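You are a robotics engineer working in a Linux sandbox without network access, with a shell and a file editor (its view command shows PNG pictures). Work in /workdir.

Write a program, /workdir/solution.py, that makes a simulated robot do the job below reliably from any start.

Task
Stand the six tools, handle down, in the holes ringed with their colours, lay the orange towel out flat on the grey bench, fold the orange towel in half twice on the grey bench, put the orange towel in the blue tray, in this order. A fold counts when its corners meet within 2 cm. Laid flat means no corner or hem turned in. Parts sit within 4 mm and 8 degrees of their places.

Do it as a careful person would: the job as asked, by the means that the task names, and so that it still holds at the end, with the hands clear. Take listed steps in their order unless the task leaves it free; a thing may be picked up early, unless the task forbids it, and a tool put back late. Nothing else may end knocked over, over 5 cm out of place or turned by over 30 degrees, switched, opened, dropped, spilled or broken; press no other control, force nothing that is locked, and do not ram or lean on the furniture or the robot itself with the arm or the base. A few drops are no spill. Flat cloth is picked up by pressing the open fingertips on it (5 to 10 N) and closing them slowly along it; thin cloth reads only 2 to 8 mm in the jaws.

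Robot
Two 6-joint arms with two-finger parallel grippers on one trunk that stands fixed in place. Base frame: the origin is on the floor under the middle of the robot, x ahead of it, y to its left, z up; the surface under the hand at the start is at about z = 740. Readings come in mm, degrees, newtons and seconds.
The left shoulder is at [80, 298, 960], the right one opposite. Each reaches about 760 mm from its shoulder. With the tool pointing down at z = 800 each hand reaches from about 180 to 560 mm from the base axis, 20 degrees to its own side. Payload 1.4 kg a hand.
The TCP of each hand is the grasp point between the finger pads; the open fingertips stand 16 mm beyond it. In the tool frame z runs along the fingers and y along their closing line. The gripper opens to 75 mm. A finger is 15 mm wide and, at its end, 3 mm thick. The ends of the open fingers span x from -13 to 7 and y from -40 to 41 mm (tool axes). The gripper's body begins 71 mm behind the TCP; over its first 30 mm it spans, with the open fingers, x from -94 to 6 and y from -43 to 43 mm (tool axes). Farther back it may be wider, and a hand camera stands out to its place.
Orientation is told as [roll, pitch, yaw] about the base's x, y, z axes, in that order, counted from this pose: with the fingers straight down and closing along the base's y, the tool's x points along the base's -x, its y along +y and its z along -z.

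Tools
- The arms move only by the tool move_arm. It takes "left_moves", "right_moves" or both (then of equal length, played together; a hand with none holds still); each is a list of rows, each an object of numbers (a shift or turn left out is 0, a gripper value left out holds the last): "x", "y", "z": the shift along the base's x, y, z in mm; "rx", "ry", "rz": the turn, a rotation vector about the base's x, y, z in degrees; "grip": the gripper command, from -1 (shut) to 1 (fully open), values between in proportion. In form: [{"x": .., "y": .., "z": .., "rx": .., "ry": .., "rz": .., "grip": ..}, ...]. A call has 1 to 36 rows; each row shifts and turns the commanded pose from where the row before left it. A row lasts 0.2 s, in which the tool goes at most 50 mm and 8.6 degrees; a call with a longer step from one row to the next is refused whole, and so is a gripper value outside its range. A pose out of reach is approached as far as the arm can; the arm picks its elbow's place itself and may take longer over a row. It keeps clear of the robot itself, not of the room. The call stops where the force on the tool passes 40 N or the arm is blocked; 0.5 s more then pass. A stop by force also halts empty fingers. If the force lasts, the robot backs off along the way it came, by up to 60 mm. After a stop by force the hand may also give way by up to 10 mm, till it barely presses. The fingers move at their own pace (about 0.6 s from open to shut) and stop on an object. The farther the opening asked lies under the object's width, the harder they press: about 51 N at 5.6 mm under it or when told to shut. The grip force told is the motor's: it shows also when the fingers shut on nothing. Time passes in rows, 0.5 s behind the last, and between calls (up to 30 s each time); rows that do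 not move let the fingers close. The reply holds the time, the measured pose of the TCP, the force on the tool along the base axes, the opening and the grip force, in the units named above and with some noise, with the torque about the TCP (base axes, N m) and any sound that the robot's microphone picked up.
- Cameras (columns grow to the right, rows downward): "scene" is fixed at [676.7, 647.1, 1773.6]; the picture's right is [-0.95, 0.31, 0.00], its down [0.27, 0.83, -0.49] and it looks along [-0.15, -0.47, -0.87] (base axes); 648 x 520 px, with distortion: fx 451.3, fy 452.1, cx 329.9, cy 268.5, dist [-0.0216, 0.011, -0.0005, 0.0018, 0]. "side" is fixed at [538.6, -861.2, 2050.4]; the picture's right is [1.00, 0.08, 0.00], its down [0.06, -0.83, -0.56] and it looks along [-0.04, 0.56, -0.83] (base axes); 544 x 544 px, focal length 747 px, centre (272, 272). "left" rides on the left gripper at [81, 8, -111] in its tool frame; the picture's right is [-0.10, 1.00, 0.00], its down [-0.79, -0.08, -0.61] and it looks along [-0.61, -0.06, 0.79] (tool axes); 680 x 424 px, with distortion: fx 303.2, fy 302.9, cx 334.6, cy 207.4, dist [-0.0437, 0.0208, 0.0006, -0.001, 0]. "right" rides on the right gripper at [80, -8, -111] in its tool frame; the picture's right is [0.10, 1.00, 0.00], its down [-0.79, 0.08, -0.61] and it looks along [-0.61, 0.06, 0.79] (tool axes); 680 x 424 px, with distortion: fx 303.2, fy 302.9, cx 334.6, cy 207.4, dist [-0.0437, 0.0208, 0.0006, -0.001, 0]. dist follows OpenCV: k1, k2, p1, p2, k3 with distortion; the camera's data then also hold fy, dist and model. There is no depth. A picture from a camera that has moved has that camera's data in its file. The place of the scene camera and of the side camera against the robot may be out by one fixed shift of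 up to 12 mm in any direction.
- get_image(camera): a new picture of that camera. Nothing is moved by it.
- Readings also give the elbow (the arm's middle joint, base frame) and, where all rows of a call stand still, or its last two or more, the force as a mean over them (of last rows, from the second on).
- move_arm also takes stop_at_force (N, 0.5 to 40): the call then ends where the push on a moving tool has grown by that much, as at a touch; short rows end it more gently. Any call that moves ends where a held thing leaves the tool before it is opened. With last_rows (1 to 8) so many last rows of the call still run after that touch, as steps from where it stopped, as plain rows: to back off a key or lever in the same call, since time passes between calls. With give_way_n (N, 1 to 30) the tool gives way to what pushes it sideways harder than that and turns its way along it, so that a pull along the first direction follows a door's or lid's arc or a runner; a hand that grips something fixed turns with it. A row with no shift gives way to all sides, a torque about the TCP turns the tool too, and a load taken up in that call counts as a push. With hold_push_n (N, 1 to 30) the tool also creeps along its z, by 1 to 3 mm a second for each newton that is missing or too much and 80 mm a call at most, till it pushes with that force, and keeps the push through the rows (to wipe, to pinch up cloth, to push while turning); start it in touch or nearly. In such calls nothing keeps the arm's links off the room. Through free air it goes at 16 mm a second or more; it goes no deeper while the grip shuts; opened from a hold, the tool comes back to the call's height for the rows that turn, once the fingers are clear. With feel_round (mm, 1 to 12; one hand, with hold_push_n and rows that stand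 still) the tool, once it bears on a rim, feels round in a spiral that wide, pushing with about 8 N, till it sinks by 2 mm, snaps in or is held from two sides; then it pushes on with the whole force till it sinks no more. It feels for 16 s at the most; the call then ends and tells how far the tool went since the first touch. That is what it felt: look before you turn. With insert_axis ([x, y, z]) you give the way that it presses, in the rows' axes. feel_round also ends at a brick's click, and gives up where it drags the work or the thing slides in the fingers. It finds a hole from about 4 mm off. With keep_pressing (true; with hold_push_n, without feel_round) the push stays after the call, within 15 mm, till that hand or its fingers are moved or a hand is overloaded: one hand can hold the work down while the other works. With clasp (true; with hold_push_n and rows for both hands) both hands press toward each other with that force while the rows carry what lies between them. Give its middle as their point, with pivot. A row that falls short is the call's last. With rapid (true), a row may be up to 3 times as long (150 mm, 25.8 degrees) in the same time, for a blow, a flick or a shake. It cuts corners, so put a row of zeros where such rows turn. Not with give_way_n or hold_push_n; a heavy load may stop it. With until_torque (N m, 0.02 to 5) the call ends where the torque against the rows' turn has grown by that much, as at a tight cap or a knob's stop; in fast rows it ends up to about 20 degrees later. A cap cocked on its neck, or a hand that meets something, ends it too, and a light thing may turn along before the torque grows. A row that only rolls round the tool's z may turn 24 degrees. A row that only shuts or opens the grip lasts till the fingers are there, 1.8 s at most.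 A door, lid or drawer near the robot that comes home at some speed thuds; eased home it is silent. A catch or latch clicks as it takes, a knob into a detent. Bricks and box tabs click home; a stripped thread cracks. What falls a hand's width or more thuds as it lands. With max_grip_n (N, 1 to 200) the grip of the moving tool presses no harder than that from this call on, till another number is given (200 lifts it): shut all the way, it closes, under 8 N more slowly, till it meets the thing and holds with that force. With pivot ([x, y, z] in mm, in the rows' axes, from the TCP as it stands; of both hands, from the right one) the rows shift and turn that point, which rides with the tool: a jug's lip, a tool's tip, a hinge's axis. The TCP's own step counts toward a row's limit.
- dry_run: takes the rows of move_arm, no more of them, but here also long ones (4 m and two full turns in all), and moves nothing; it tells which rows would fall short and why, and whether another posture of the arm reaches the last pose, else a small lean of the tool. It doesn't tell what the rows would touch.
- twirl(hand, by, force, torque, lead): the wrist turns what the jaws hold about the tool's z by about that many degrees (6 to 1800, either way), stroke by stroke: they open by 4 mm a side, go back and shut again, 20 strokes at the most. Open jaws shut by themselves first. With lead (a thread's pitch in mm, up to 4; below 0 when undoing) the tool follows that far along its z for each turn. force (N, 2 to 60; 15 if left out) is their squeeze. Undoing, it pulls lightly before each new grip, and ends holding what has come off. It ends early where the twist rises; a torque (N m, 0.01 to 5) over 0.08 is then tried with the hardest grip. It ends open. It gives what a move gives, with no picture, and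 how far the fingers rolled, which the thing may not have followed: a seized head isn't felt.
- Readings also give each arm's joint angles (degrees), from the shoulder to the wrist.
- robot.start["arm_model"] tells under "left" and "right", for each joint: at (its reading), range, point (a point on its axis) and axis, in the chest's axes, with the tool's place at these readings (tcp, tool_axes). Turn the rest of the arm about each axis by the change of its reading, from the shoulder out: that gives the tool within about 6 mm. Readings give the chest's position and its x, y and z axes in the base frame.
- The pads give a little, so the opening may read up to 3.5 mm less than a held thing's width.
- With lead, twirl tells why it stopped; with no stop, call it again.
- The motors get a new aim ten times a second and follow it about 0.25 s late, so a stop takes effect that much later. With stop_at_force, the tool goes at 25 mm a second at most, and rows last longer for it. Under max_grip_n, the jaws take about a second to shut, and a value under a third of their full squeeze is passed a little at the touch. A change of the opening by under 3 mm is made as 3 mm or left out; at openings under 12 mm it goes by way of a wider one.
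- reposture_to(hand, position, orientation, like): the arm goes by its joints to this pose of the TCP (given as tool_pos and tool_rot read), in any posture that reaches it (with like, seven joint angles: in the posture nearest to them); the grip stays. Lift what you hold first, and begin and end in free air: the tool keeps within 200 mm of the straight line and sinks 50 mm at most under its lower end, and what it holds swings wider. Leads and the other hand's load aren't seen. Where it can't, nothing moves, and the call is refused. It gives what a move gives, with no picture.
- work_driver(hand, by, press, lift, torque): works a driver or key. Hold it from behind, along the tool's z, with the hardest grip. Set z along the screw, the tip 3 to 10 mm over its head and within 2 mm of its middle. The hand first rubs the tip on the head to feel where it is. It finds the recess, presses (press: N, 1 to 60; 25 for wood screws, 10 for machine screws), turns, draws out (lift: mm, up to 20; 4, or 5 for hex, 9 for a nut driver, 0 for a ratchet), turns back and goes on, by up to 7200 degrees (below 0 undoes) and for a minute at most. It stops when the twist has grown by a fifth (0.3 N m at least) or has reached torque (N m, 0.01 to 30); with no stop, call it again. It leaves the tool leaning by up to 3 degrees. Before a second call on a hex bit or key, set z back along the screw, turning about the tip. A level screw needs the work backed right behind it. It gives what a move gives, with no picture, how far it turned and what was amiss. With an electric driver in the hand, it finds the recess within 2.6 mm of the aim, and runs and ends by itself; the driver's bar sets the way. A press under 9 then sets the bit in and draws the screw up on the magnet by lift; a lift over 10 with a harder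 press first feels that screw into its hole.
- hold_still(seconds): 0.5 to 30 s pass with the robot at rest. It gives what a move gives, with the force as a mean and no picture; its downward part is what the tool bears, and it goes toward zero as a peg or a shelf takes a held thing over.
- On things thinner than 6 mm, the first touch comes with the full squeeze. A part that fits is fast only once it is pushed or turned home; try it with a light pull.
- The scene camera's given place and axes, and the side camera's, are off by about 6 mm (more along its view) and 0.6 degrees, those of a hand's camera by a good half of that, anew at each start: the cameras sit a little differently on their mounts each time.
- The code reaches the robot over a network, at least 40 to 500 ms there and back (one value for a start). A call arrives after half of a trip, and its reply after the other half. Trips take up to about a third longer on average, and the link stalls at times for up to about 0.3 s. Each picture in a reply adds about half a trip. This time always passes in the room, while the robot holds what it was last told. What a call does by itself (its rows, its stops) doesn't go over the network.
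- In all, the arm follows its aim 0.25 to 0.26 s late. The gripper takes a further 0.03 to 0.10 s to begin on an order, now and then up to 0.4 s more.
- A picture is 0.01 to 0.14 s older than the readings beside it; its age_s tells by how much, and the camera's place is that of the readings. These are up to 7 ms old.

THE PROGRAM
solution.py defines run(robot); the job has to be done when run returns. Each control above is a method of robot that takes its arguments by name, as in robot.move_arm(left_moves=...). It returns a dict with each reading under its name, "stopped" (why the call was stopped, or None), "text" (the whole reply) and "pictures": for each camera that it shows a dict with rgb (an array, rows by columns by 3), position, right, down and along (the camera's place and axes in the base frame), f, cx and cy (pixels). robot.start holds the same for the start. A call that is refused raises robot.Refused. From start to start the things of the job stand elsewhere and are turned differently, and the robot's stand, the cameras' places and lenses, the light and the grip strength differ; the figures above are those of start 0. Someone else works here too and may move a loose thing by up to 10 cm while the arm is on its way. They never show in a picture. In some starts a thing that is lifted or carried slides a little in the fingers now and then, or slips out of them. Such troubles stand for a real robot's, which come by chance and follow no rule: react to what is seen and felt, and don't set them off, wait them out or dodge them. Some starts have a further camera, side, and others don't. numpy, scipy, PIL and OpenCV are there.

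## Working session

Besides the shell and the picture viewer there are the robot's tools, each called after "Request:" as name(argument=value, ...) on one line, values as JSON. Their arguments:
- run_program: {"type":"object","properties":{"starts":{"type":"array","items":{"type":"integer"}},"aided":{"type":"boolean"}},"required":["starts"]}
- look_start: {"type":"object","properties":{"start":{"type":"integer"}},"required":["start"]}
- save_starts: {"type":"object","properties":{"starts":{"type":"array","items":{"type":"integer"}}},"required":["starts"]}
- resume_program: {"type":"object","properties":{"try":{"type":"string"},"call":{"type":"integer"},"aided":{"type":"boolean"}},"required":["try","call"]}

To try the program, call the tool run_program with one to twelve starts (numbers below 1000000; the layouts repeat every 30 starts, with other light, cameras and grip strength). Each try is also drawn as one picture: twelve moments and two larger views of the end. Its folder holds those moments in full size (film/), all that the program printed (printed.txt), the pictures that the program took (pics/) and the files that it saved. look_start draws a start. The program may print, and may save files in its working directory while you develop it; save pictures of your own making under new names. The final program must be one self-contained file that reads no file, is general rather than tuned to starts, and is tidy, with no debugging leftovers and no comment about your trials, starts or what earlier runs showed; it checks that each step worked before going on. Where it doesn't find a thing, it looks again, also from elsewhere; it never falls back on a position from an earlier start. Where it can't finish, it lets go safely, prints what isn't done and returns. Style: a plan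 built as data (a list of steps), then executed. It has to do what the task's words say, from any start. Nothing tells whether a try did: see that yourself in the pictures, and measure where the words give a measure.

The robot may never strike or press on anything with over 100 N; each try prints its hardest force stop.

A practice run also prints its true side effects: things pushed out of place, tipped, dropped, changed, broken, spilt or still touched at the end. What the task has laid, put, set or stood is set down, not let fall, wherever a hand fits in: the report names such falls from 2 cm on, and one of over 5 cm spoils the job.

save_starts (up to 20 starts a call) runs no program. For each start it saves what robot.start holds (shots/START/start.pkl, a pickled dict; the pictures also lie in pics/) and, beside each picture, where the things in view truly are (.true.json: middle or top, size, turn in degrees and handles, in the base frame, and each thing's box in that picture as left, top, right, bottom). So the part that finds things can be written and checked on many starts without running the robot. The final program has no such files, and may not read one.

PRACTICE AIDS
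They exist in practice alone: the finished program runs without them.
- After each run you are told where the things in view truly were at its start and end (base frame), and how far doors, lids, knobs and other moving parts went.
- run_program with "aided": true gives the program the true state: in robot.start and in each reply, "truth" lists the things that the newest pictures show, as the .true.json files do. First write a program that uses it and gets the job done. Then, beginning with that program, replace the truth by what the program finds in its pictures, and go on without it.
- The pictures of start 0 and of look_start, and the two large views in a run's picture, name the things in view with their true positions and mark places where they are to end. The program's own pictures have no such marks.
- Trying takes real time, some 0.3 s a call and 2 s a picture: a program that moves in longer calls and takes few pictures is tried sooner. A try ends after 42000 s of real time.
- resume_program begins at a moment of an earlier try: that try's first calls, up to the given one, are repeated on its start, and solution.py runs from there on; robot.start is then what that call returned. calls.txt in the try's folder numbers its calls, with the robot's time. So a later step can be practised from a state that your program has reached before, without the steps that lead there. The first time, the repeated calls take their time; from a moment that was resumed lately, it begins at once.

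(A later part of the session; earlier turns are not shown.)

```bash
cd /workdir/dev; cat src/68_finding.py src/72_tray.py
```

```text
# ---------------------------------------------------------------- finding the towel and the tray

TOWEL_LENGTH, TOWEL_WIDTH, LAYER = 408.0, 298.0, 6.0
WHOLE_BENCH, MID_BENCH = ((130, -640), (900, 480)), ((190, -420), (820, 330))
Tip = namedtuple('Tip', 'point inward flaw')
ROUNDED, SHAPELESS = 0.8, 1.0  # the flaws of a mere end of the outline, and of a place within it
BALL = np.vstack([box_corners(-np.ones(3), np.ones(3)) * 0.66, 1.15 * np.eye(3), -1.15 * np.eye(3)])


def disc(radius):
    return cv2.getStructuringElement(cv2.MORPH_ELLIPSE, (2 * int(radius) + 1,) * 2)


def grown(mask, radius):
    return cv2.dilate(mask.astype(np.uint8), disc(radius)) > 0


def largest_patch(mask):
    count, labels, stats, _ = cv2.connectedComponentsWithStats(mask.astype(np.uint8))
    return labels == 1 + stats[1:, cv2.CC_STAT_AREA].argmax() if count > 1 else mask


def over_area(view, low, high):
    """The pixels whose rays come down on this part of the bench."""
    height, width = view.free.shape
    ground = view.on_level(4.0 * np.stack(np.meshgrid(np.arange(width // 4), np.arange(height // 4)), -1) + 2, BENCH)[..., :2]
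    inside = ((ground > low) & (ground < high)).all(-1)
    return (cv2.resize(inside.astype(np.uint8), (width, height), interpolation=cv2.INTER_NEAREST) > 0) & (view.free > 0)


def patches_like(core, amount, least, floor, alike, area):
    """The patches that reach into the area and have the least share of the core's amount of colour, against what lies around the core."""
    if core.sum() < 120:
        return np.zeros_like(core)
    full, around = np.median(amount[core]), max(np.percentile(amount[grown(core, 20) & ~grown(core, 4)], 35), floor)
    mask = (amount > around + least * (full - around)) & alike
    mask = cv2.morphologyEx(cv2.morphologyEx(mask.astype(np.uint8), cv2.MORPH_OPEN, disc(1)), cv2.MORPH_CLOSE, disc(2))
    count, labels = cv2.connectedComponents(mask)
    strong = np.bincount(labels[area & (amount > 0.7 * full)], minlength=count)
    return (strong[labels] > 25 + 0.03 * np.bincount(labels.ravel())[labels]) & (mask > 0)


def mark_things(view, bounds):
    """Notes in the view which pixels show the towel, which must reach into the bounds, and which the tray."""
    red, green, blue = cv2.GaussianBlur(view.rgb.astype(np.float32), (0, 0), 0.7).transpose(2, 0, 1)
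    warmth, redness = (red - blue) / (red + green + blue + 15), (red - green) / (red - blue + 1e-3)
    area = over_area(view, *bounds)
    core = largest_patch(~grown(~(area & (warmth > 0.27) & (red > 45) & (abs(redness - 0.66) < 0.13)), 2))
    shade = np.median(redness[core]) if core.any() else 0
    view.towel = patches_like(core, warmth, 0.36, -0.03, (redness > shade - 0.11) & (redness < shade + 0.32), area)
    area = over_area(view, WHOLE_BENCH[0], (900, 100))
    view.tray = patches_like(largest_patch(area & (warmth < -0.13) & (abs(redness - 0.45) < 0.25)), -warmth, 0.28, -0.08, abs(redness - 0.45) < 0.5, area)


def look(scene, name, bounds=MID_BENCH):
    """A view with the towel and the tray marked in it, and all but the tray that may stand before them hidden."""
    view = scene.rig.look(name)
    beside_fingers = view.free > 0
    middle, half = np.array(PLATFORM)
    parts = [box_corners((-60, y, 793), (middle[0] + half[0] + 6, y + 110, 868)) for y in range(-440, 440, 110)]
    for arm in scene.rig.arms.values():
        centres, radii = body_of(arm.side, arm.pose, arm.width)
        balls = [centre + (radius + 8) * BALL for centre, radius in zip([arm_base(arm.side), *centres[:9]], [50, *radii[:9]])]
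        parts += [np.vstack(pair) for pair in zip(balls, balls[1:])]
        if arm.name != name:
            hand = gripper_parts(arm.width) + [box_corners((-30, -10, -190), (90, 10, -125))]
            parts += [(arm.pose[0] + part[:, None] @ arm.pose[1].T + 7 * BALL).reshape(-1, 3) for part in hand]
    view.hide(parts)
    mark_things(view, bounds)
    view.hide([scene.stand.to_base(box_corners((STAND_X - 15, -100, 0), (STAND_X + 15, 100, STAND_TOP + TOOL_LENGTH - HOLE_DEPTH + 5)))])
    board = view.covered_by([scene.board.to_base(box_corners((-175, -115, 0), (175, 115, BOARD_TOP + 2))),
                             scene.board.to_base(box_corners((-174, -85, 0), (100, 85, 42))),
                             scene.stand.to_base(box_corners((STAND_X - 32, -109, 0), (STAND_X + 32, 109, STAND_TOP + 3)))])
    view.free[board & ~view.covered_by([scene.board.to_base(board_outline(5))])] = 0
    # the fingers and the board shine orange beside the towel, so only a wide patch on the board counts
    wide = cv2.morphologyEx(view.towel.astype(np.uint8), cv2.MORPH_OPEN, disc(min(22 * view.focal[0] / length(view.pose[0] - scene.board.pose[0]), 30)))
    view.towel &= beside_fingers & (~board | (wide > 0))
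    return view


def overview(scene, arms):
    """Views from the fixed cameras, and from these hands raised at their own sides."""
    middle = at_height(scene.workplace + [190, 0], BENCH)
    goals = {}
    for arm in arms:
        R = hand_axes(-62 * arm.side, 3)
        goals[arm] = middle - 500 * R @ unit([-0.54, 0, 0.84]) - R @ arm.mount()[0], R
    travel(scene, goals, dict.fromkeys(arms, FULL_OPENING), rest=4)
    return [look(scene, name) for name in [arm.name for arm in arms] + list(scene.rig.fixed)]


def rim_of(view, mask, other):
    """Pixel places on the mask's outline where nothing else stands before it."""
    contours = cv2.findContours(mask.astype(np.uint8), cv2.RETR_EXTERNAL, cv2.CHAIN_APPROX_NONE)[0]
    uv = np.vstack([np.zeros((0, 2), int)] + [contour[::2, 0] for contour in contours])
    clear = cv2.erode(((view.free > 0) & ~other).astype(np.uint8), disc(3), borderValue=0)
    return uv[clear[uv[:, 1], uv[:, 0]] > 0] + 0.5


def rectangle(middle, yaw, half):
    """Corners, counter-clockwise from the one that is near and left at yaw 0."""
    return middle[:2] + np.array([[-1, 1], [-1, -1], [1, -1], [1, 1]]) * half @ rz(yaw)[:2, :2].T


def frame_yaw(corners):
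    """The heading of a rectangle's sides, within a quarter turn of the base's x."""
    return wrap(heading(corners[2] + corners[3] - corners[0] - corners[1]), 180)


def sizes_of(corners):
    """The lengths of the near, right, far and left side."""
    return length(np.roll(corners, -1, 0) - corners)


def outside_sides(corners, points):
    """How far each point lies outside each side of a convex outline."""
    sides = unit(np.roll(corners, -1, 0) - corners)
    normals = sides[:, ::-1] * [1, -1]
    return points[..., :2] @ normals.T - (corners * normals).sum(1)


def fit_slab(rims, corners, heights, firmness):
    """Fits the four corners of a slab that lies on the bench to its rims, given as pairs of a view and pixel places.

    heights gives its height at each side, and firmness how well it keeps its shape.
    Also tells what length of each side was seen, and how much of the rims near it agrees."""
    grounds = [np.vstack([view.on_level(uv, BENCH + z)[:, :2] for view, uv in rims if len(uv)] + [np.zeros((0, 2))]) for z in (1, 31)]
    first = corners - corners.mean(0)

    def misses(corners):
        low, high = (outside_sides(corners, ground) for ground in grounds)
        return np.minimum(low, low + (high - low) * (np.array(heights) - 1) / 30)

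    def misfit(x, near, scale, guess):
        corners = x[3:].reshape(4, 2) + x[:2] + first @ rz(x[2])[:2, :2].T
        miss = misses(corners)[near].max(1) / scale
        return np.concatenate([np.sign(miss) * np.sqrt(np.log1p(miss ** 2)), (x[:3] - guess) / [25, 25, 8], x[3:] * firmness])

    x = np.concatenate([corners.mean(0), np.zeros(9)])
    guess = x[:3].copy()
    for scale in (10, 4, 2):
        near = abs(misses(corners).max(1)) < 4 * scale
        x = least_squares(misfit, x, args=(near, scale, guess), max_nfev=20).x
        corners = x[3:].reshape(4, 2) + x[:2] + first @ rz(x[2])[:2, :2].T
    miss = misses(corners)
    agree = abs(miss.max(1)) < 6
    seen = [8.0 * len(np.unique(grounds[0][agree & (miss.argmax(1) == k)] @ unit(corners[(k + 1) % 4] - corners[k]) // 8)) for k in range(4)]
    return corners, np.array(seen), agree.sum() / max((abs(miss.max(1)) < 45).sum(), 1)


def creases_in(view):
    """The pixels of the towel at which its shading changes sharply: at ridges, and at hems that lie on it."""
    inner = cv2.erode((view.towel & (view.free > 0)).astype(np.uint8), disc(3), borderValue=0).astype(np.float32)
    level = np.log(view.rgb.astype(np.float32).sum(2) + 10)
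    fine, coarse = (cv2.GaussianBlur(level * inner, (0, 0), s) / (cv2.GaussianBlur(inner, (0, 0), s) + 1e-6) for s in (1.5, 4.5))
    return abs(fine - coarse) * inner > 0.06


class Footprint:
    """Where on a level the views show a thing, and where they show that there is none of it.

    Unknown things may stand before the fixed cameras, so these count only where no hand sees the bench."""

    def __init__(self, views, masks, z):
        self.plan = plan = Plan(*WHOLE_BENCH, 2.0)
        shown, self.bare, self.creased, settled = np.zeros((4, *plan.shape), bool)
        for view, mask in sorted(zip(views, masks), key=lambda pair: pair[0].name not in SIDES):
            here = plan.lay(view, mask.astype(np.float32), z) > 0.5
            clear = plan.lay(view, view.free * ~grown(view.towel & ~mask, 2), z) > 0.99
            shown |= here
            if view.name in SIDES:
                self.creased |= plan.lay(view, creases_in(view).astype(np.float32), z) > 0.5
                self.bare |= clear & ~here
                settled |= clear
            else:
                self.bare |= clear & ~here & ~settled
        covered = shown & ~self.bare
        self.covered = covered & largest_patch(grown(cv2.erode(covered.astype(np.uint8), disc(3)), 11))
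        self.cells = plan.xy[self.covered]
        self.area = len(self.cells) * plan.cell ** 2

    def creased_within(self, corners, margin):
        """The creased area that lies more than the margin inside an outline."""
        return (outside_sides(corners, self.plan.xy[self.creased]).max(1) < -margin).sum() * self.plan.cell ** 2

    def lack_at(self, corners):
        """How far each corner lies out on the bare bench."""
        return cdist(corners, self.plan.xy[~self.bare]).min(1)

    def end_toward(self, outward, near=None, pull=0.0):
        """The middle of the outline's end in a heading, as a tip; near restricts it to the surroundings of a point, to which pull draws it."""
        cells = self.cells if near is None else self.cells[length(self.cells - near[:2]) < 130]
        if len(cells) < 100:
            raise Failure('the towel is not in view')
        out = cells @ along(outward)[:2] - (pull * length(cells - near[:2]) if pull else 0)
        middle = cells[out > out.max() - 14].mean(0)
        point = cells[(length(cells - middle) - 0.9 * out).argmin()]
        return Tip(at_height(point, BENCH), heading(cells[length(cells - point) < 40].mean(0) - point), ROUNDED)

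    def tip_near(self, point, within):
        return min((tip for tip in self.tips() if length(tip.point - point) < within), key=lambda tip: length(tip.point - point), default=None)

    def box(self):
        """The least rectangle about the thing, or None."""
        if len(self.cells) < 1000:
            return None
        middle, size, yaw = cv2.minAreaRect(self.cells.astype(np.float32))
        return rectangle(np.array(middle), wrap(yaw, 90), np.array(size if abs(wrap(yaw, 180)) < 45 else size[::-1]) / 2)

    def is_packet(self):
        """Whether it is the towel, folded up."""
        box = self.box()
        return box is not None and 0.84 * sizes_of(box)[:2].prod() < self.area < 0.62 * TOWEL_LENGTH * TOWEL_WIDTH

    def tips(self):
        """The outline's tips, each as its place, the heading into the cloth, and how unlike a free square corner it is."""
        plan, rim = self.plan, self.covered & grown(self.bare, 1)
        filled = self.covered + 0.5 * (~self.covered & ~self.bare)
        near, far = (cv2.filter2D(filled, -1, disc(r / plan.cell) / disc(r / plan.cell).sum()) for r in (20, 46))
        share = np.where(rim, near + far, 9) / 2
        found = []
        while share.min() < 0.41 and len(found) < 8:
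            cell = np.unravel_index(share.argmin(), share.shape)
            away = plan.xy - plan.xy[cell]
            distance = length(away)
            share[distance < 36] = 9
            tip = self.covered & (distance < 44)
            flaw = abs(near[cell] - 0.27) + abs(far[cell] - 0.26) + 0.4 * self.creased[tip].mean()
            if tip.sum() > 0.09 * (distance < 44).sum():
                found.append(Tip(at_height(plan.xy[cell], BENCH), heading(away[tip].mean(0)), flaw))
        return found


def towel_footprint(views, z=BENCH + 4):
    return Footprint(views, [view.towel for view in views], z)


def fit_towel(views, corners, heights, firmness=0.1):
    return fit_slab([(view, rim_of(view, view.towel, view.tray)) for view in views if view.name in SIDES], corners, heights, firmness)


def fit_tray(scene, views):
    """Takes the tray's place from the views if they show it; tells whether they do.

    Unless it stands about as it did, two opposite walls have to tell its length from its width."""
    rims = [(view, rim_of(view, view.tray, view.towel)) for view in views]
    guesses = [(scene.tray.pose[0], scene.tray.yaw)] if scene.tray else []
    box = Footprint(views, [view.tray for view in views], BENCH + TRAY_TOP / 2).box()
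    if box is not None:
        guesses += [(box.mean(0), heading(box[3] - box[0]) + quarter) for quarter in (0, 90)]
    for middle, yaw in guesses:
        corners, seen, share = fit_slab(rims, rectangle(middle, yaw, TRAY_HALF), [TRAY_TOP] * 4, 0.6)
        LOG('   tray', ''.join(view.name[0] for view in views), corners.mean(0), heading(corners[3] - corners[0]), seen, share)
        tray = Tray((*corners.mean(0), frame_yaw(corners)))
        sure = np.minimum(seen[:2], seen[2:]).max() > 20 or scene.tray and tray.is_near(scene.tray, 130, 35)
        if sure and share > 0.65 and seen[::2].sum() > 70 and seen[1::2].sum() > 70:
            scene.tray = tray
            return True
    return False


# ---------------------------------------------------------------- making room between the board and the tray

WALL_OPENING = 40.0
NEAREST_TRAY = 400.0  # nearer to the robot, the hand has no room to lay the towel into it


def find_tray(scene, views):
    """Finds the tray in the views or, failing that, from several places of the right hand."""
    for xy in ((450, -320), (330, -300), (560, -330), (450, -150), (450, -480), None):
        if fit_tray(scene, views):
            return scene.book_tray()
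        views = [look(scene, 'right')] if xy and look_at(scene.rig, scene.rig.right, at_height(xy, BENCH), 430) else []
    raise Failure('the tray is not in view')


def wall_grip(scene, goal, towel):
    """The hand's pose, in the tray's frame, that takes a wall clear of the towel and can take it to the goal."""
    tray, arm, options = scene.tray, scene.rig.right, []
    for normal, (out, half) in zip((0, 90, 180, 270), (TRAY_HALF, TRAY_HALF[::-1]) * 2):
        for s in np.arange(-120, 121, 20):
            point = (out - TRAY_WALL / 2) * along(normal) + s * along(normal + 90)
            near_towel = (length(towel.cells - tray.to_base(point)[:2]) < 45).any()
            options += [(0.15 * abs(s) + 0.6 * abs(lean) + 15 * (normal % 180 == 0) + 100 * near_towel, tips_at(point + 13 * UP, hand_axes(normal + yaw, lean)))
                        for yaw in (-90, 90) for lean in (0, 10, 20, 30, -10) if abs(s) < half - 25]
    for _, grip in sorted(options, key=lambda option: option[0]):
        poses = [raised(chain(frame, grip), lift) for frame in (tray.pose, goal) for lift in (0, 70)]
        if all(arm.slack(pose) > SLACK_WANTED for pose in poses) and all(scene.room(arm, pose, WALL_OPENING, but=tray) > 12 for pose in poses):
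            return grip
    raise Failure('the hand cannot get at the tray')


def shift_tray(scene, goal, towel):
    """Slides the tray by its wall to the goal."""
    rig, arm, before = scene.rig, scene.rig.right, scene.tray
    change = np.append(goal.place[:2] - before.place[:2], wrap(goal.yaw - before.yaw, 180))
    grip = wall_grip(scene, Tray(before.place + change).pose, towel)
    travel(scene, {arm: raised(scene.tray.placed(grip), 70)}, {arm: WALL_OPENING}, rest=4)
    view = look(scene, 'right')
    DUMP('wall', [view])
    seen = fit_tray(scene, [view]) or fit_tray(scene, [view] + [look(scene, name) for name in rig.fixed])
    if not seen or length(scene.tray.pose[0] - before.pose[0]) > 40 or abs(scene.tray.yaw - before.yaw) > 10:
        raise Failure('the tray has moved')
    tray, goal, scene.tray_touched = scene.tray, Tray(scene.tray.place + change), True
    rig.move({arm: [raised(tray.placed(grip), 30)]}, speed=90, rest=2)
    rig.settle({arm: raised(tray.placed(grip), 30)}, 2.5, tries=2)
    rig.move({arm: [tray.placed(grip)]}, speed=50, rest=2)
    rig.grip([arm], [26, 13, 0], rest=2)
    LOG('  wall', arm.width, grip[0], goal.place, arm.force)
    if arm.width < 9:
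        held = chain(undo(arm.pose), tray.pose)
        rig.move({arm: [raised(chain(goal.pose, undo(held)), 2)]}, speed=60, rest=3)
        middle, axes = chain(arm.pose, held)
        scene.tray = Tray((*middle[:2], heading(axes[:, 0])))
    let_go(scene, {arm: [2 * UP, 70 * UP]}, 30)


def plan_workplace(scene):
    """Chooses where the towel is to lie; returns the tray as it has to stand for that."""
    board, home = scene.board.to_base(board_outline()), scene.tray_home
    left, right = min(board[:, 1].min(), scene.stand.to_base(box_corners((STAND_X - 27, -110, 0), (STAND_X + 27, 110, 0)))[:, 1].min()), home.corners[:, 1].max()
    half = TOWEL_WIDTH / 2
    y = min(left - half - 28, max(right + half + 62, 0))
    scene.workplace = np.array([np.clip(min(board[:, 0].min(), home.corners[:, 0].min()) + 8, 245, 272), y])
    LOG('workplace', scene.workplace, left, right, 'moved', scene.tray_moved, TRUTH('blue tray') and (TRUTH('blue tray')['centre'], TRUTH('blue tray')['yaw']))
    x = max(home.place[0], NEAREST_TRAY)
    if right < y - half - 48:
        return Tray((x, *home.place[1:]))
    return Tray((x, min(y - half - 62 - TRAY_HALF[1], home.place[1]), 0))


def make_room(scene):
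    """Sees to it that the towel has room to lie flat; returns fresh views of the bench."""
    rig = scene.rig
    for tries in range(5):
        views = overview(scene, [rig.left, rig.right])
        DUMP('over', views)
        find_tray(scene, views[1:3])
        goal = plan_workplace(scene)
        if scene.tray.corners[:, 1].max() < scene.workplace[1] - TOWEL_WIDTH / 2 - 42 and (tries or scene.tray.is_near(goal, 32, 15)):
            return views
        try:
            shift_tray(scene, goal, towel_footprint(views))
        except Failure as failure:
            LOG('TROUBLE', failure)
    raise Failure('the tray leaves no room for the towel')


def return_tray(scene):
    """Puts the tray back if it had to make much room, or was dragged."""
    rig = scene.rig
    for _ in range(5):
        views = overview(scene, [rig.right])
        find_tray(scene, views[:2])
        LOG('  home', scene.tray_moved)
        if scene.tray.is_near(scene.tray_home, 22, 12):
            return
        try:
            shift_tray(scene, scene.tray_home, towel_footprint(views, BENCH + 15))
        except Failure as failure:
            LOG('TROUBLE', failure)
    raise Failure('the tray is not back in its place')
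```

```bash
cd /workdir; find runs/086_start227 -type f; ls runs/085_start121 | head -8; ls dev/src_087 dev/src_086 | head -40; diff dev/src_085/50_survey.py dev/src/50_survey.py | head -80; cat dev/src/30_board.py
```

```text
runs/086_start227/film/07_321s.png
calls.txt
cp_115.pkl
cp_152.pkl
cp_174.pkl
cp_195.pkl
cp_27.pkl
cp_332.pkl
cp_358.pkl
dev/src_086:

dev/src_087:


# ---------------------------------------------------------------- the tool board
# The board's frame lies on the bench under its middle, x toward the stand, y toward the handles' ends.

BOARD_HALF, BOARD_TOP = np.array([170.0, 110.0]), 12.0
STAND_X, STAND_HALF, STAND_TOP = 136.2, np.array([27.0, 104.0]), 52.0
RING_PITCH, RING_RADIUS, HOLE_DEPTH = 34.0, 13.1, 32.0
NOTCH_X, NOTCH_Z = -149.8 + 43.0 * np.arange(6), 30.4
HANDLE_RADIUS, HANDLE_LENGTH, HANDLE_END_Y = 6.5, 110.0, 80.0
TOOL_LENGTH, HEAD_RADIUS, END_RADIUS = 155.0, 11.0, 4.0
RAIL_Y, RAIL_TOP = (-12.0, 60.0), 28.0
# Direction in Lab space in which each colour stands out from wood, stone and bench.
CONTRAST = {'red': (0, 1, 0), 'yellow': (0.2, 0, 1), 'green': (0, -1, 0), 'blue': (0, 0, -1), 'purple': (0, 0.6, -0.8),
            'black': (-0.6, 0, -0.8), 'wood': (0, 0, 1), 'stone': (1, 0, 0)}
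COLOURS = ('red', 'blue', 'yellow', 'green', 'purple', 'black')


def hole_place(index):
    return np.array([STAND_X, (index - 2.5) * RING_PITCH, STAND_TOP])


def board_outline(grow=0.0):
    return np.array([[-1, -1, 0], [1, -1, 0], [1, 1, 0], [-1, 1, 0]]) * np.append(BOARD_HALF + grow, 0)


class Outline:
    """Model edges: points, tangents, the direction into the thing, and its colour contrast."""

    def __init__(self):
        self.rows = []

    def line(self, a, b, count, inward, colour):
        a, b = np.asarray(a, float), np.asarray(b, float)
        for s in (np.arange(count) + 0.5) / count:
            self.rows.append([a + s * (b - a), unit(b - a), inward, CONTRAST[colour]])

    def ring(self, centre, colour):
        for a in np.arange(14) * 360 / 14:
            self.rows.append([centre + RING_RADIUS * along(a), along(a + 90), -along(a), CONTRAST[colour]])

    def handle(self, end, axis, eye, colour, count=10, with_end=False):
        """The two flanks of a handle, the rim at its ferrule and perhaps its end, as seen from eye."""
        toward = eye - end - (eye - end) @ axis * axis
        near = HANDLE_RADIUS / max(length(toward), 2 * HANDLE_RADIUS)
        toward = unit(toward)
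        side = np.cross(axis, toward)
        for sign in (-1, 1):
            normal = near * toward + sign * np.sqrt(1 - near ** 2) * side
            flank = end + HANDLE_RADIUS * normal
            self.line(flank + 6 * axis, flank + (HANDLE_LENGTH - 5) * axis, count, -normal, colour)
        rim = end + HANDLE_LENGTH * axis
        for a in (-0.5, 0.0, 0.5):
            normal = np.cos(a) * toward + np.sin(a) * side
            self.rows.append([rim + HANDLE_RADIUS * normal, np.cross(axis, normal), -axis, CONTRAST[colour]])
            if with_end:
                normal = normal * np.sign((eye - end) @ axis)
                self.rows.append([end + END_RADIUS * normal, np.cross(axis, normal), axis, CONTRAST[colour]])

    def arrays(self):
        return np.array(self.rows, float).reshape(-1, 4, 3).transpose(1, 0, 2)


def board_edges(eye, lying):
    """What a camera at eye sees of the board and of the handles that lie on it."""
    out = Outline()
    bx, by = BOARD_HALF
    if eye[0] > -bx:
        out.line((-bx, 10 - by, BOARD_TOP), (-bx, by - 10, BOARD_TOP), 14, (1, 0, 0), 'wood')
    for s in (-1, 1):
        if s * eye[1] < by:
            out.line((10 - bx, s * by, BOARD_TOP), (95, s * by, BOARD_TOP), 16, (0, -s, 0), 'wood')
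    for colour, (end, axis) in lying.items():
        out.handle(end, axis, eye, colour)
    return out.arrays()


def stand_edges(eye, rings):
    """What a camera at eye sees of the stand and its rings."""
    out = Outline()
    sx, sy = STAND_HALF
    if eye[0] < STAND_X - sx:
        out.line((STAND_X - sx, 6 - sy, BOARD_TOP), (STAND_X - sx, sy - 6, BOARD_TOP), 10, (0, 0, 1), 'stone')
    for s in (-1, 1):
        if s * (eye[0] - STAND_X) < sx:
            out.line((STAND_X + s * sx, 6 - sy, STAND_TOP), (STAND_X + s * sx, sy - 6, STAND_TOP), 14, (-s, 0, 0), 'stone')
        if s * eye[1] < sy:
            out.line((STAND_X + 3 - sx, s * sy, STAND_TOP), (STAND_X + sx - 3, s * sy, STAND_TOP), 6, (0, -s, 0), 'stone')
    for colour, index in rings.items():
        out.ring(hole_place(index) + 0.2 * UP, colour)
    return out.arrays()


def match_edges(view, pose, edges, reach, by_colour):
    """Picture places and normals of the model edges that were found, and which those are."""
    points, tangents, inward, contrast = edges
    signs = None
    if by_colour:
        uv = view.project(points, pose)
        tangent, inside = view.project(points + tangents, pose) - uv, view.project(points + inward, pose) - uv
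        signs = contrast * np.sign(tangent[:, 1] * inside[:, 0] - tangent[:, 0] * inside[:, 1])[:, None]
    uv, normal, found = view.edges(points, tangents, reach, pose, signs)
    return uv[found], normal[found], found


def fit_camera(view, guess, spread, model, reaches):
    """Camera pose in the frame of the model's edges, its information matrix, and the count and share of edges that agree."""
    x = np.zeros(6)
    for reach in reaches:
        pose = nudged(guess, x)
        edges = model(pose[0])
        uv, normal, found = match_edges(view, pose, edges, reach, reach > 3)
        points = edges[0][found]
        noise = max(reach / 5, 0.4)

        def misfit(y):
            across = ((view.project(points, nudged(guess, y)) - uv) * normal).sum(1) / noise
            return np.concatenate([np.sign(across) * np.sqrt(np.log1p(across ** 2)), y / spread])

        solved = least_squares(misfit, x, method='lm', max_nfev=150)
        x = solved.x
    agree = int((abs(solved.fun[:-6]) < 1.15).sum())
    return nudged(guess, x), solved.jac.T @ solved.jac, agree, agree / max(view.sees(edges[0], nudged(guess, x)).sum(), 1)


def standing_out(plan, views, colours, z, blur):
    """A plan of where these colours show at the height z in narrow patches, by the mean of the views."""
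    laid = sum(plan.lay(view, sum(colour_mask(view, c) for c in colours).astype(np.float32), BENCH + z) for view in views)
    laid = laid / np.maximum(sum(plan.lay(view, view.free, BENCH + z) for view in views), min(len(views), 2))
    return cv2.GaussianBlur(laid, (0, 0), blur) - cv2.GaussianBlur(laid, (0, 0), 5)


def best_match(plan, layers, marks, yaws):
    """The score, place and heading at which the layers are highest under their marks."""
    best = (-np.inf, None, None)
    for yaw in yaws:
        score = 0
        for layer, points in zip(layers, marks):
            kernel = np.zeros((97, 97), np.float32)
            np.add.at(kernel, tuple(np.round((np.array(points) @ rz(yaw).T)[:, :2] / plan.cell + 48).astype(int).T), 1)
            score = score + cv2.filter2D(layer, -1, kernel, borderType=cv2.BORDER_CONSTANT)
        k = np.unravel_index(score.argmax(), score.shape)
        best = max(best, (score[k], plan.xy[k], yaw), key=lambda b: b[0])
    return best


def search_board(view):
    """Rough place and heading of the board, and a score from 0 to 1, by the row of handles and the row of rings."""
    plan = Plan((100, -250), (900, 700), 4.0)
    layers = [standing_out(plan, [view], COLOURS[:-1], z, blur) for z, blur in ((NOTCH_Z, 1.3), (STAND_TOP, 1.5))]
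    marks = [[(x, y, 0) for x in NOTCH_X[:-1] for y in np.linspace(-24, 72, 7)], [hole_place(k) for k in range(6) for _ in range(4)]]
    score, xy, yaw = best_match(plan, layers, marks, range(-60, 61, 3))
    return xy, yaw, score / 22


def search_stand(view, rings):
    """Rough place and heading of the stand's frame, by its rings in their order."""
    plan = Plan((100, -250), (900, 700), 4.0)
    layers = [standing_out(plan, [view], [colour], STAND_TOP, 1.0) for colour in COLOURS[:-1]]
    marks = [[hole_place(rings[colour]) + 10 * along(a) for a in range(0, 360, 45)] for colour in COLOURS[:-1]]
    return best_match(plan, layers, marks, range(-75, 76, 3))[1:]


def align_colours(view, pose, marks, reach=70):
    """The camera's pose, turned so that the points marked for each colour fall on that colour."""
    layers = {}
    for colour in marks:
        mask = colour_mask(view, colour).astype(np.float32)
        layers[colour] = cv2.GaussianBlur(mask, (0, 0), 2.0) - cv2.GaussianBlur(mask, (0, 0), 9.0)
    shifts = np.stack(np.meshgrid(*[np.arange(-reach, reach + 1, 2.0)] * 2), -1).reshape(-1, 1, 2)
    best = (-np.inf, None, None)
    for roll in (0, -2, 2, -4, 4, -6, 6):
        rolled = pose[0], pose[1] @ rz(roll)
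        score = sum(np.sqrt(np.maximum(sample(layers[c], view.project(points, rolled) + shifts).mean(1), 0)) for c, points in marks.items())
        best = max(best, (score.max(), rolled, shifts[score.argmax()]), key=lambda b: b[0])
    points = np.vstack(list(marks.values()))
    rays = view.rays(view.project(points, best[1]) + best[2]) @ view.pose[1]
    return pose[0], Rotation.align_vectors(unit(points - pose[0]), rays)[0].as_matrix()


def read_colours(view, xy, yaw):
    """For each colour but black, how much of it shows in each notch and on each ring."""
    notches = [[(x + dx, y, NOTCH_Z) for dx in (-4, 0, 4) for y in np.linspace(-20, 70, 8)] for x in NOTCH_X]
    rings = [[hole_place(k) + r * along(a) for r in (8, 11) for a in range(0, 360, 30)] for k in range(6)]
    spots = view.project(np.array(notches + rings) @ rz(yaw).T + at_height(xy, BENCH))
    return np.array([sample(colour_mask(view, c).astype(np.float32), spots).mean(1) for c in COLOURS[:-1]])


def assign_colours(amounts):
    """The place of each colour among six; black is where no other is."""
    return dict(zip(COLOURS, linear_sum_assignment(np.vstack([amounts, np.zeros(6)]), maximize=True)[1].tolist()))


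def find_fingertips(views):
    """The tips of the two open fingers: what stays dark through several pictures of one hand."""
    grey = np.percentile([v.rgb[140:235].max(2).astype(np.float32) for v in views], 80, axis=0)
    tips = []
    for u0, u1 in ((215, 305), (365, 465)):
        crop = cv2.resize(grey[:, u0:u1], None, fx=4, fy=4, interpolation=cv2.INTER_CUBIC)
        dark = crop < (np.percentile(crop[-40:], 15) + np.percentile(crop[:120], 15)) / 2
        labels = cv2.connectedComponents(cv2.morphologyEx(dark.astype(np.uint8), cv2.MORPH_OPEN, np.ones((5, 5))))[1]
        v, u = np.nonzero(labels == np.bincount(labels[-8:].ravel(), minlength=2)[1:].argmax() + 1)
        if not len(v):
            return None
        tips.append([u0 + (u[v < v.min() + 16].mean() + 0.5) / 4, 140 + v.min() / 4])
    return np.array(tips)diff: dev/src_085/50_survey.py: No such file or directory
```

View /workdir/runs/086_start227/film/07_321s.png

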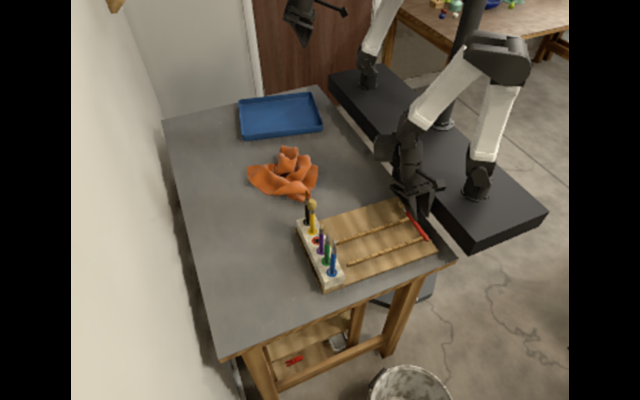

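```bash
cd /workdir/dev; grep -n -E "LOG|DUMP|CHECKPOINT|ORDER|Spy|VAR|_STATE|STACK|TRUTH|CORNERS\(|REPORT" src/*.py | cut -c1-130 | grep -v -E "^[^ ]+ +(LOG|DUMP|CHECKPOINT)\("; python3 -c "import pyflakes" ; python3 --version
```

```text
src/30_board.py:141:            score = score + cv2.filter2D(layer, -1, kernel, borderType=cv2.BORDER_CONSTANT)
src/74_flatten.py:100:    t = _STATE['t']
src/76_fold.py:206:    if fold.state is FLAT: ORDER()
src/90_plan.py:77:    robot = Spy(robot); VAR.update(MAIN_VAR)
Python 3.13.15Traceback (most recent call last):
  File "<string>", line 1, in <module>
    import pyflakes
ModuleNotFoundError: No module named 'pyflakes'
```

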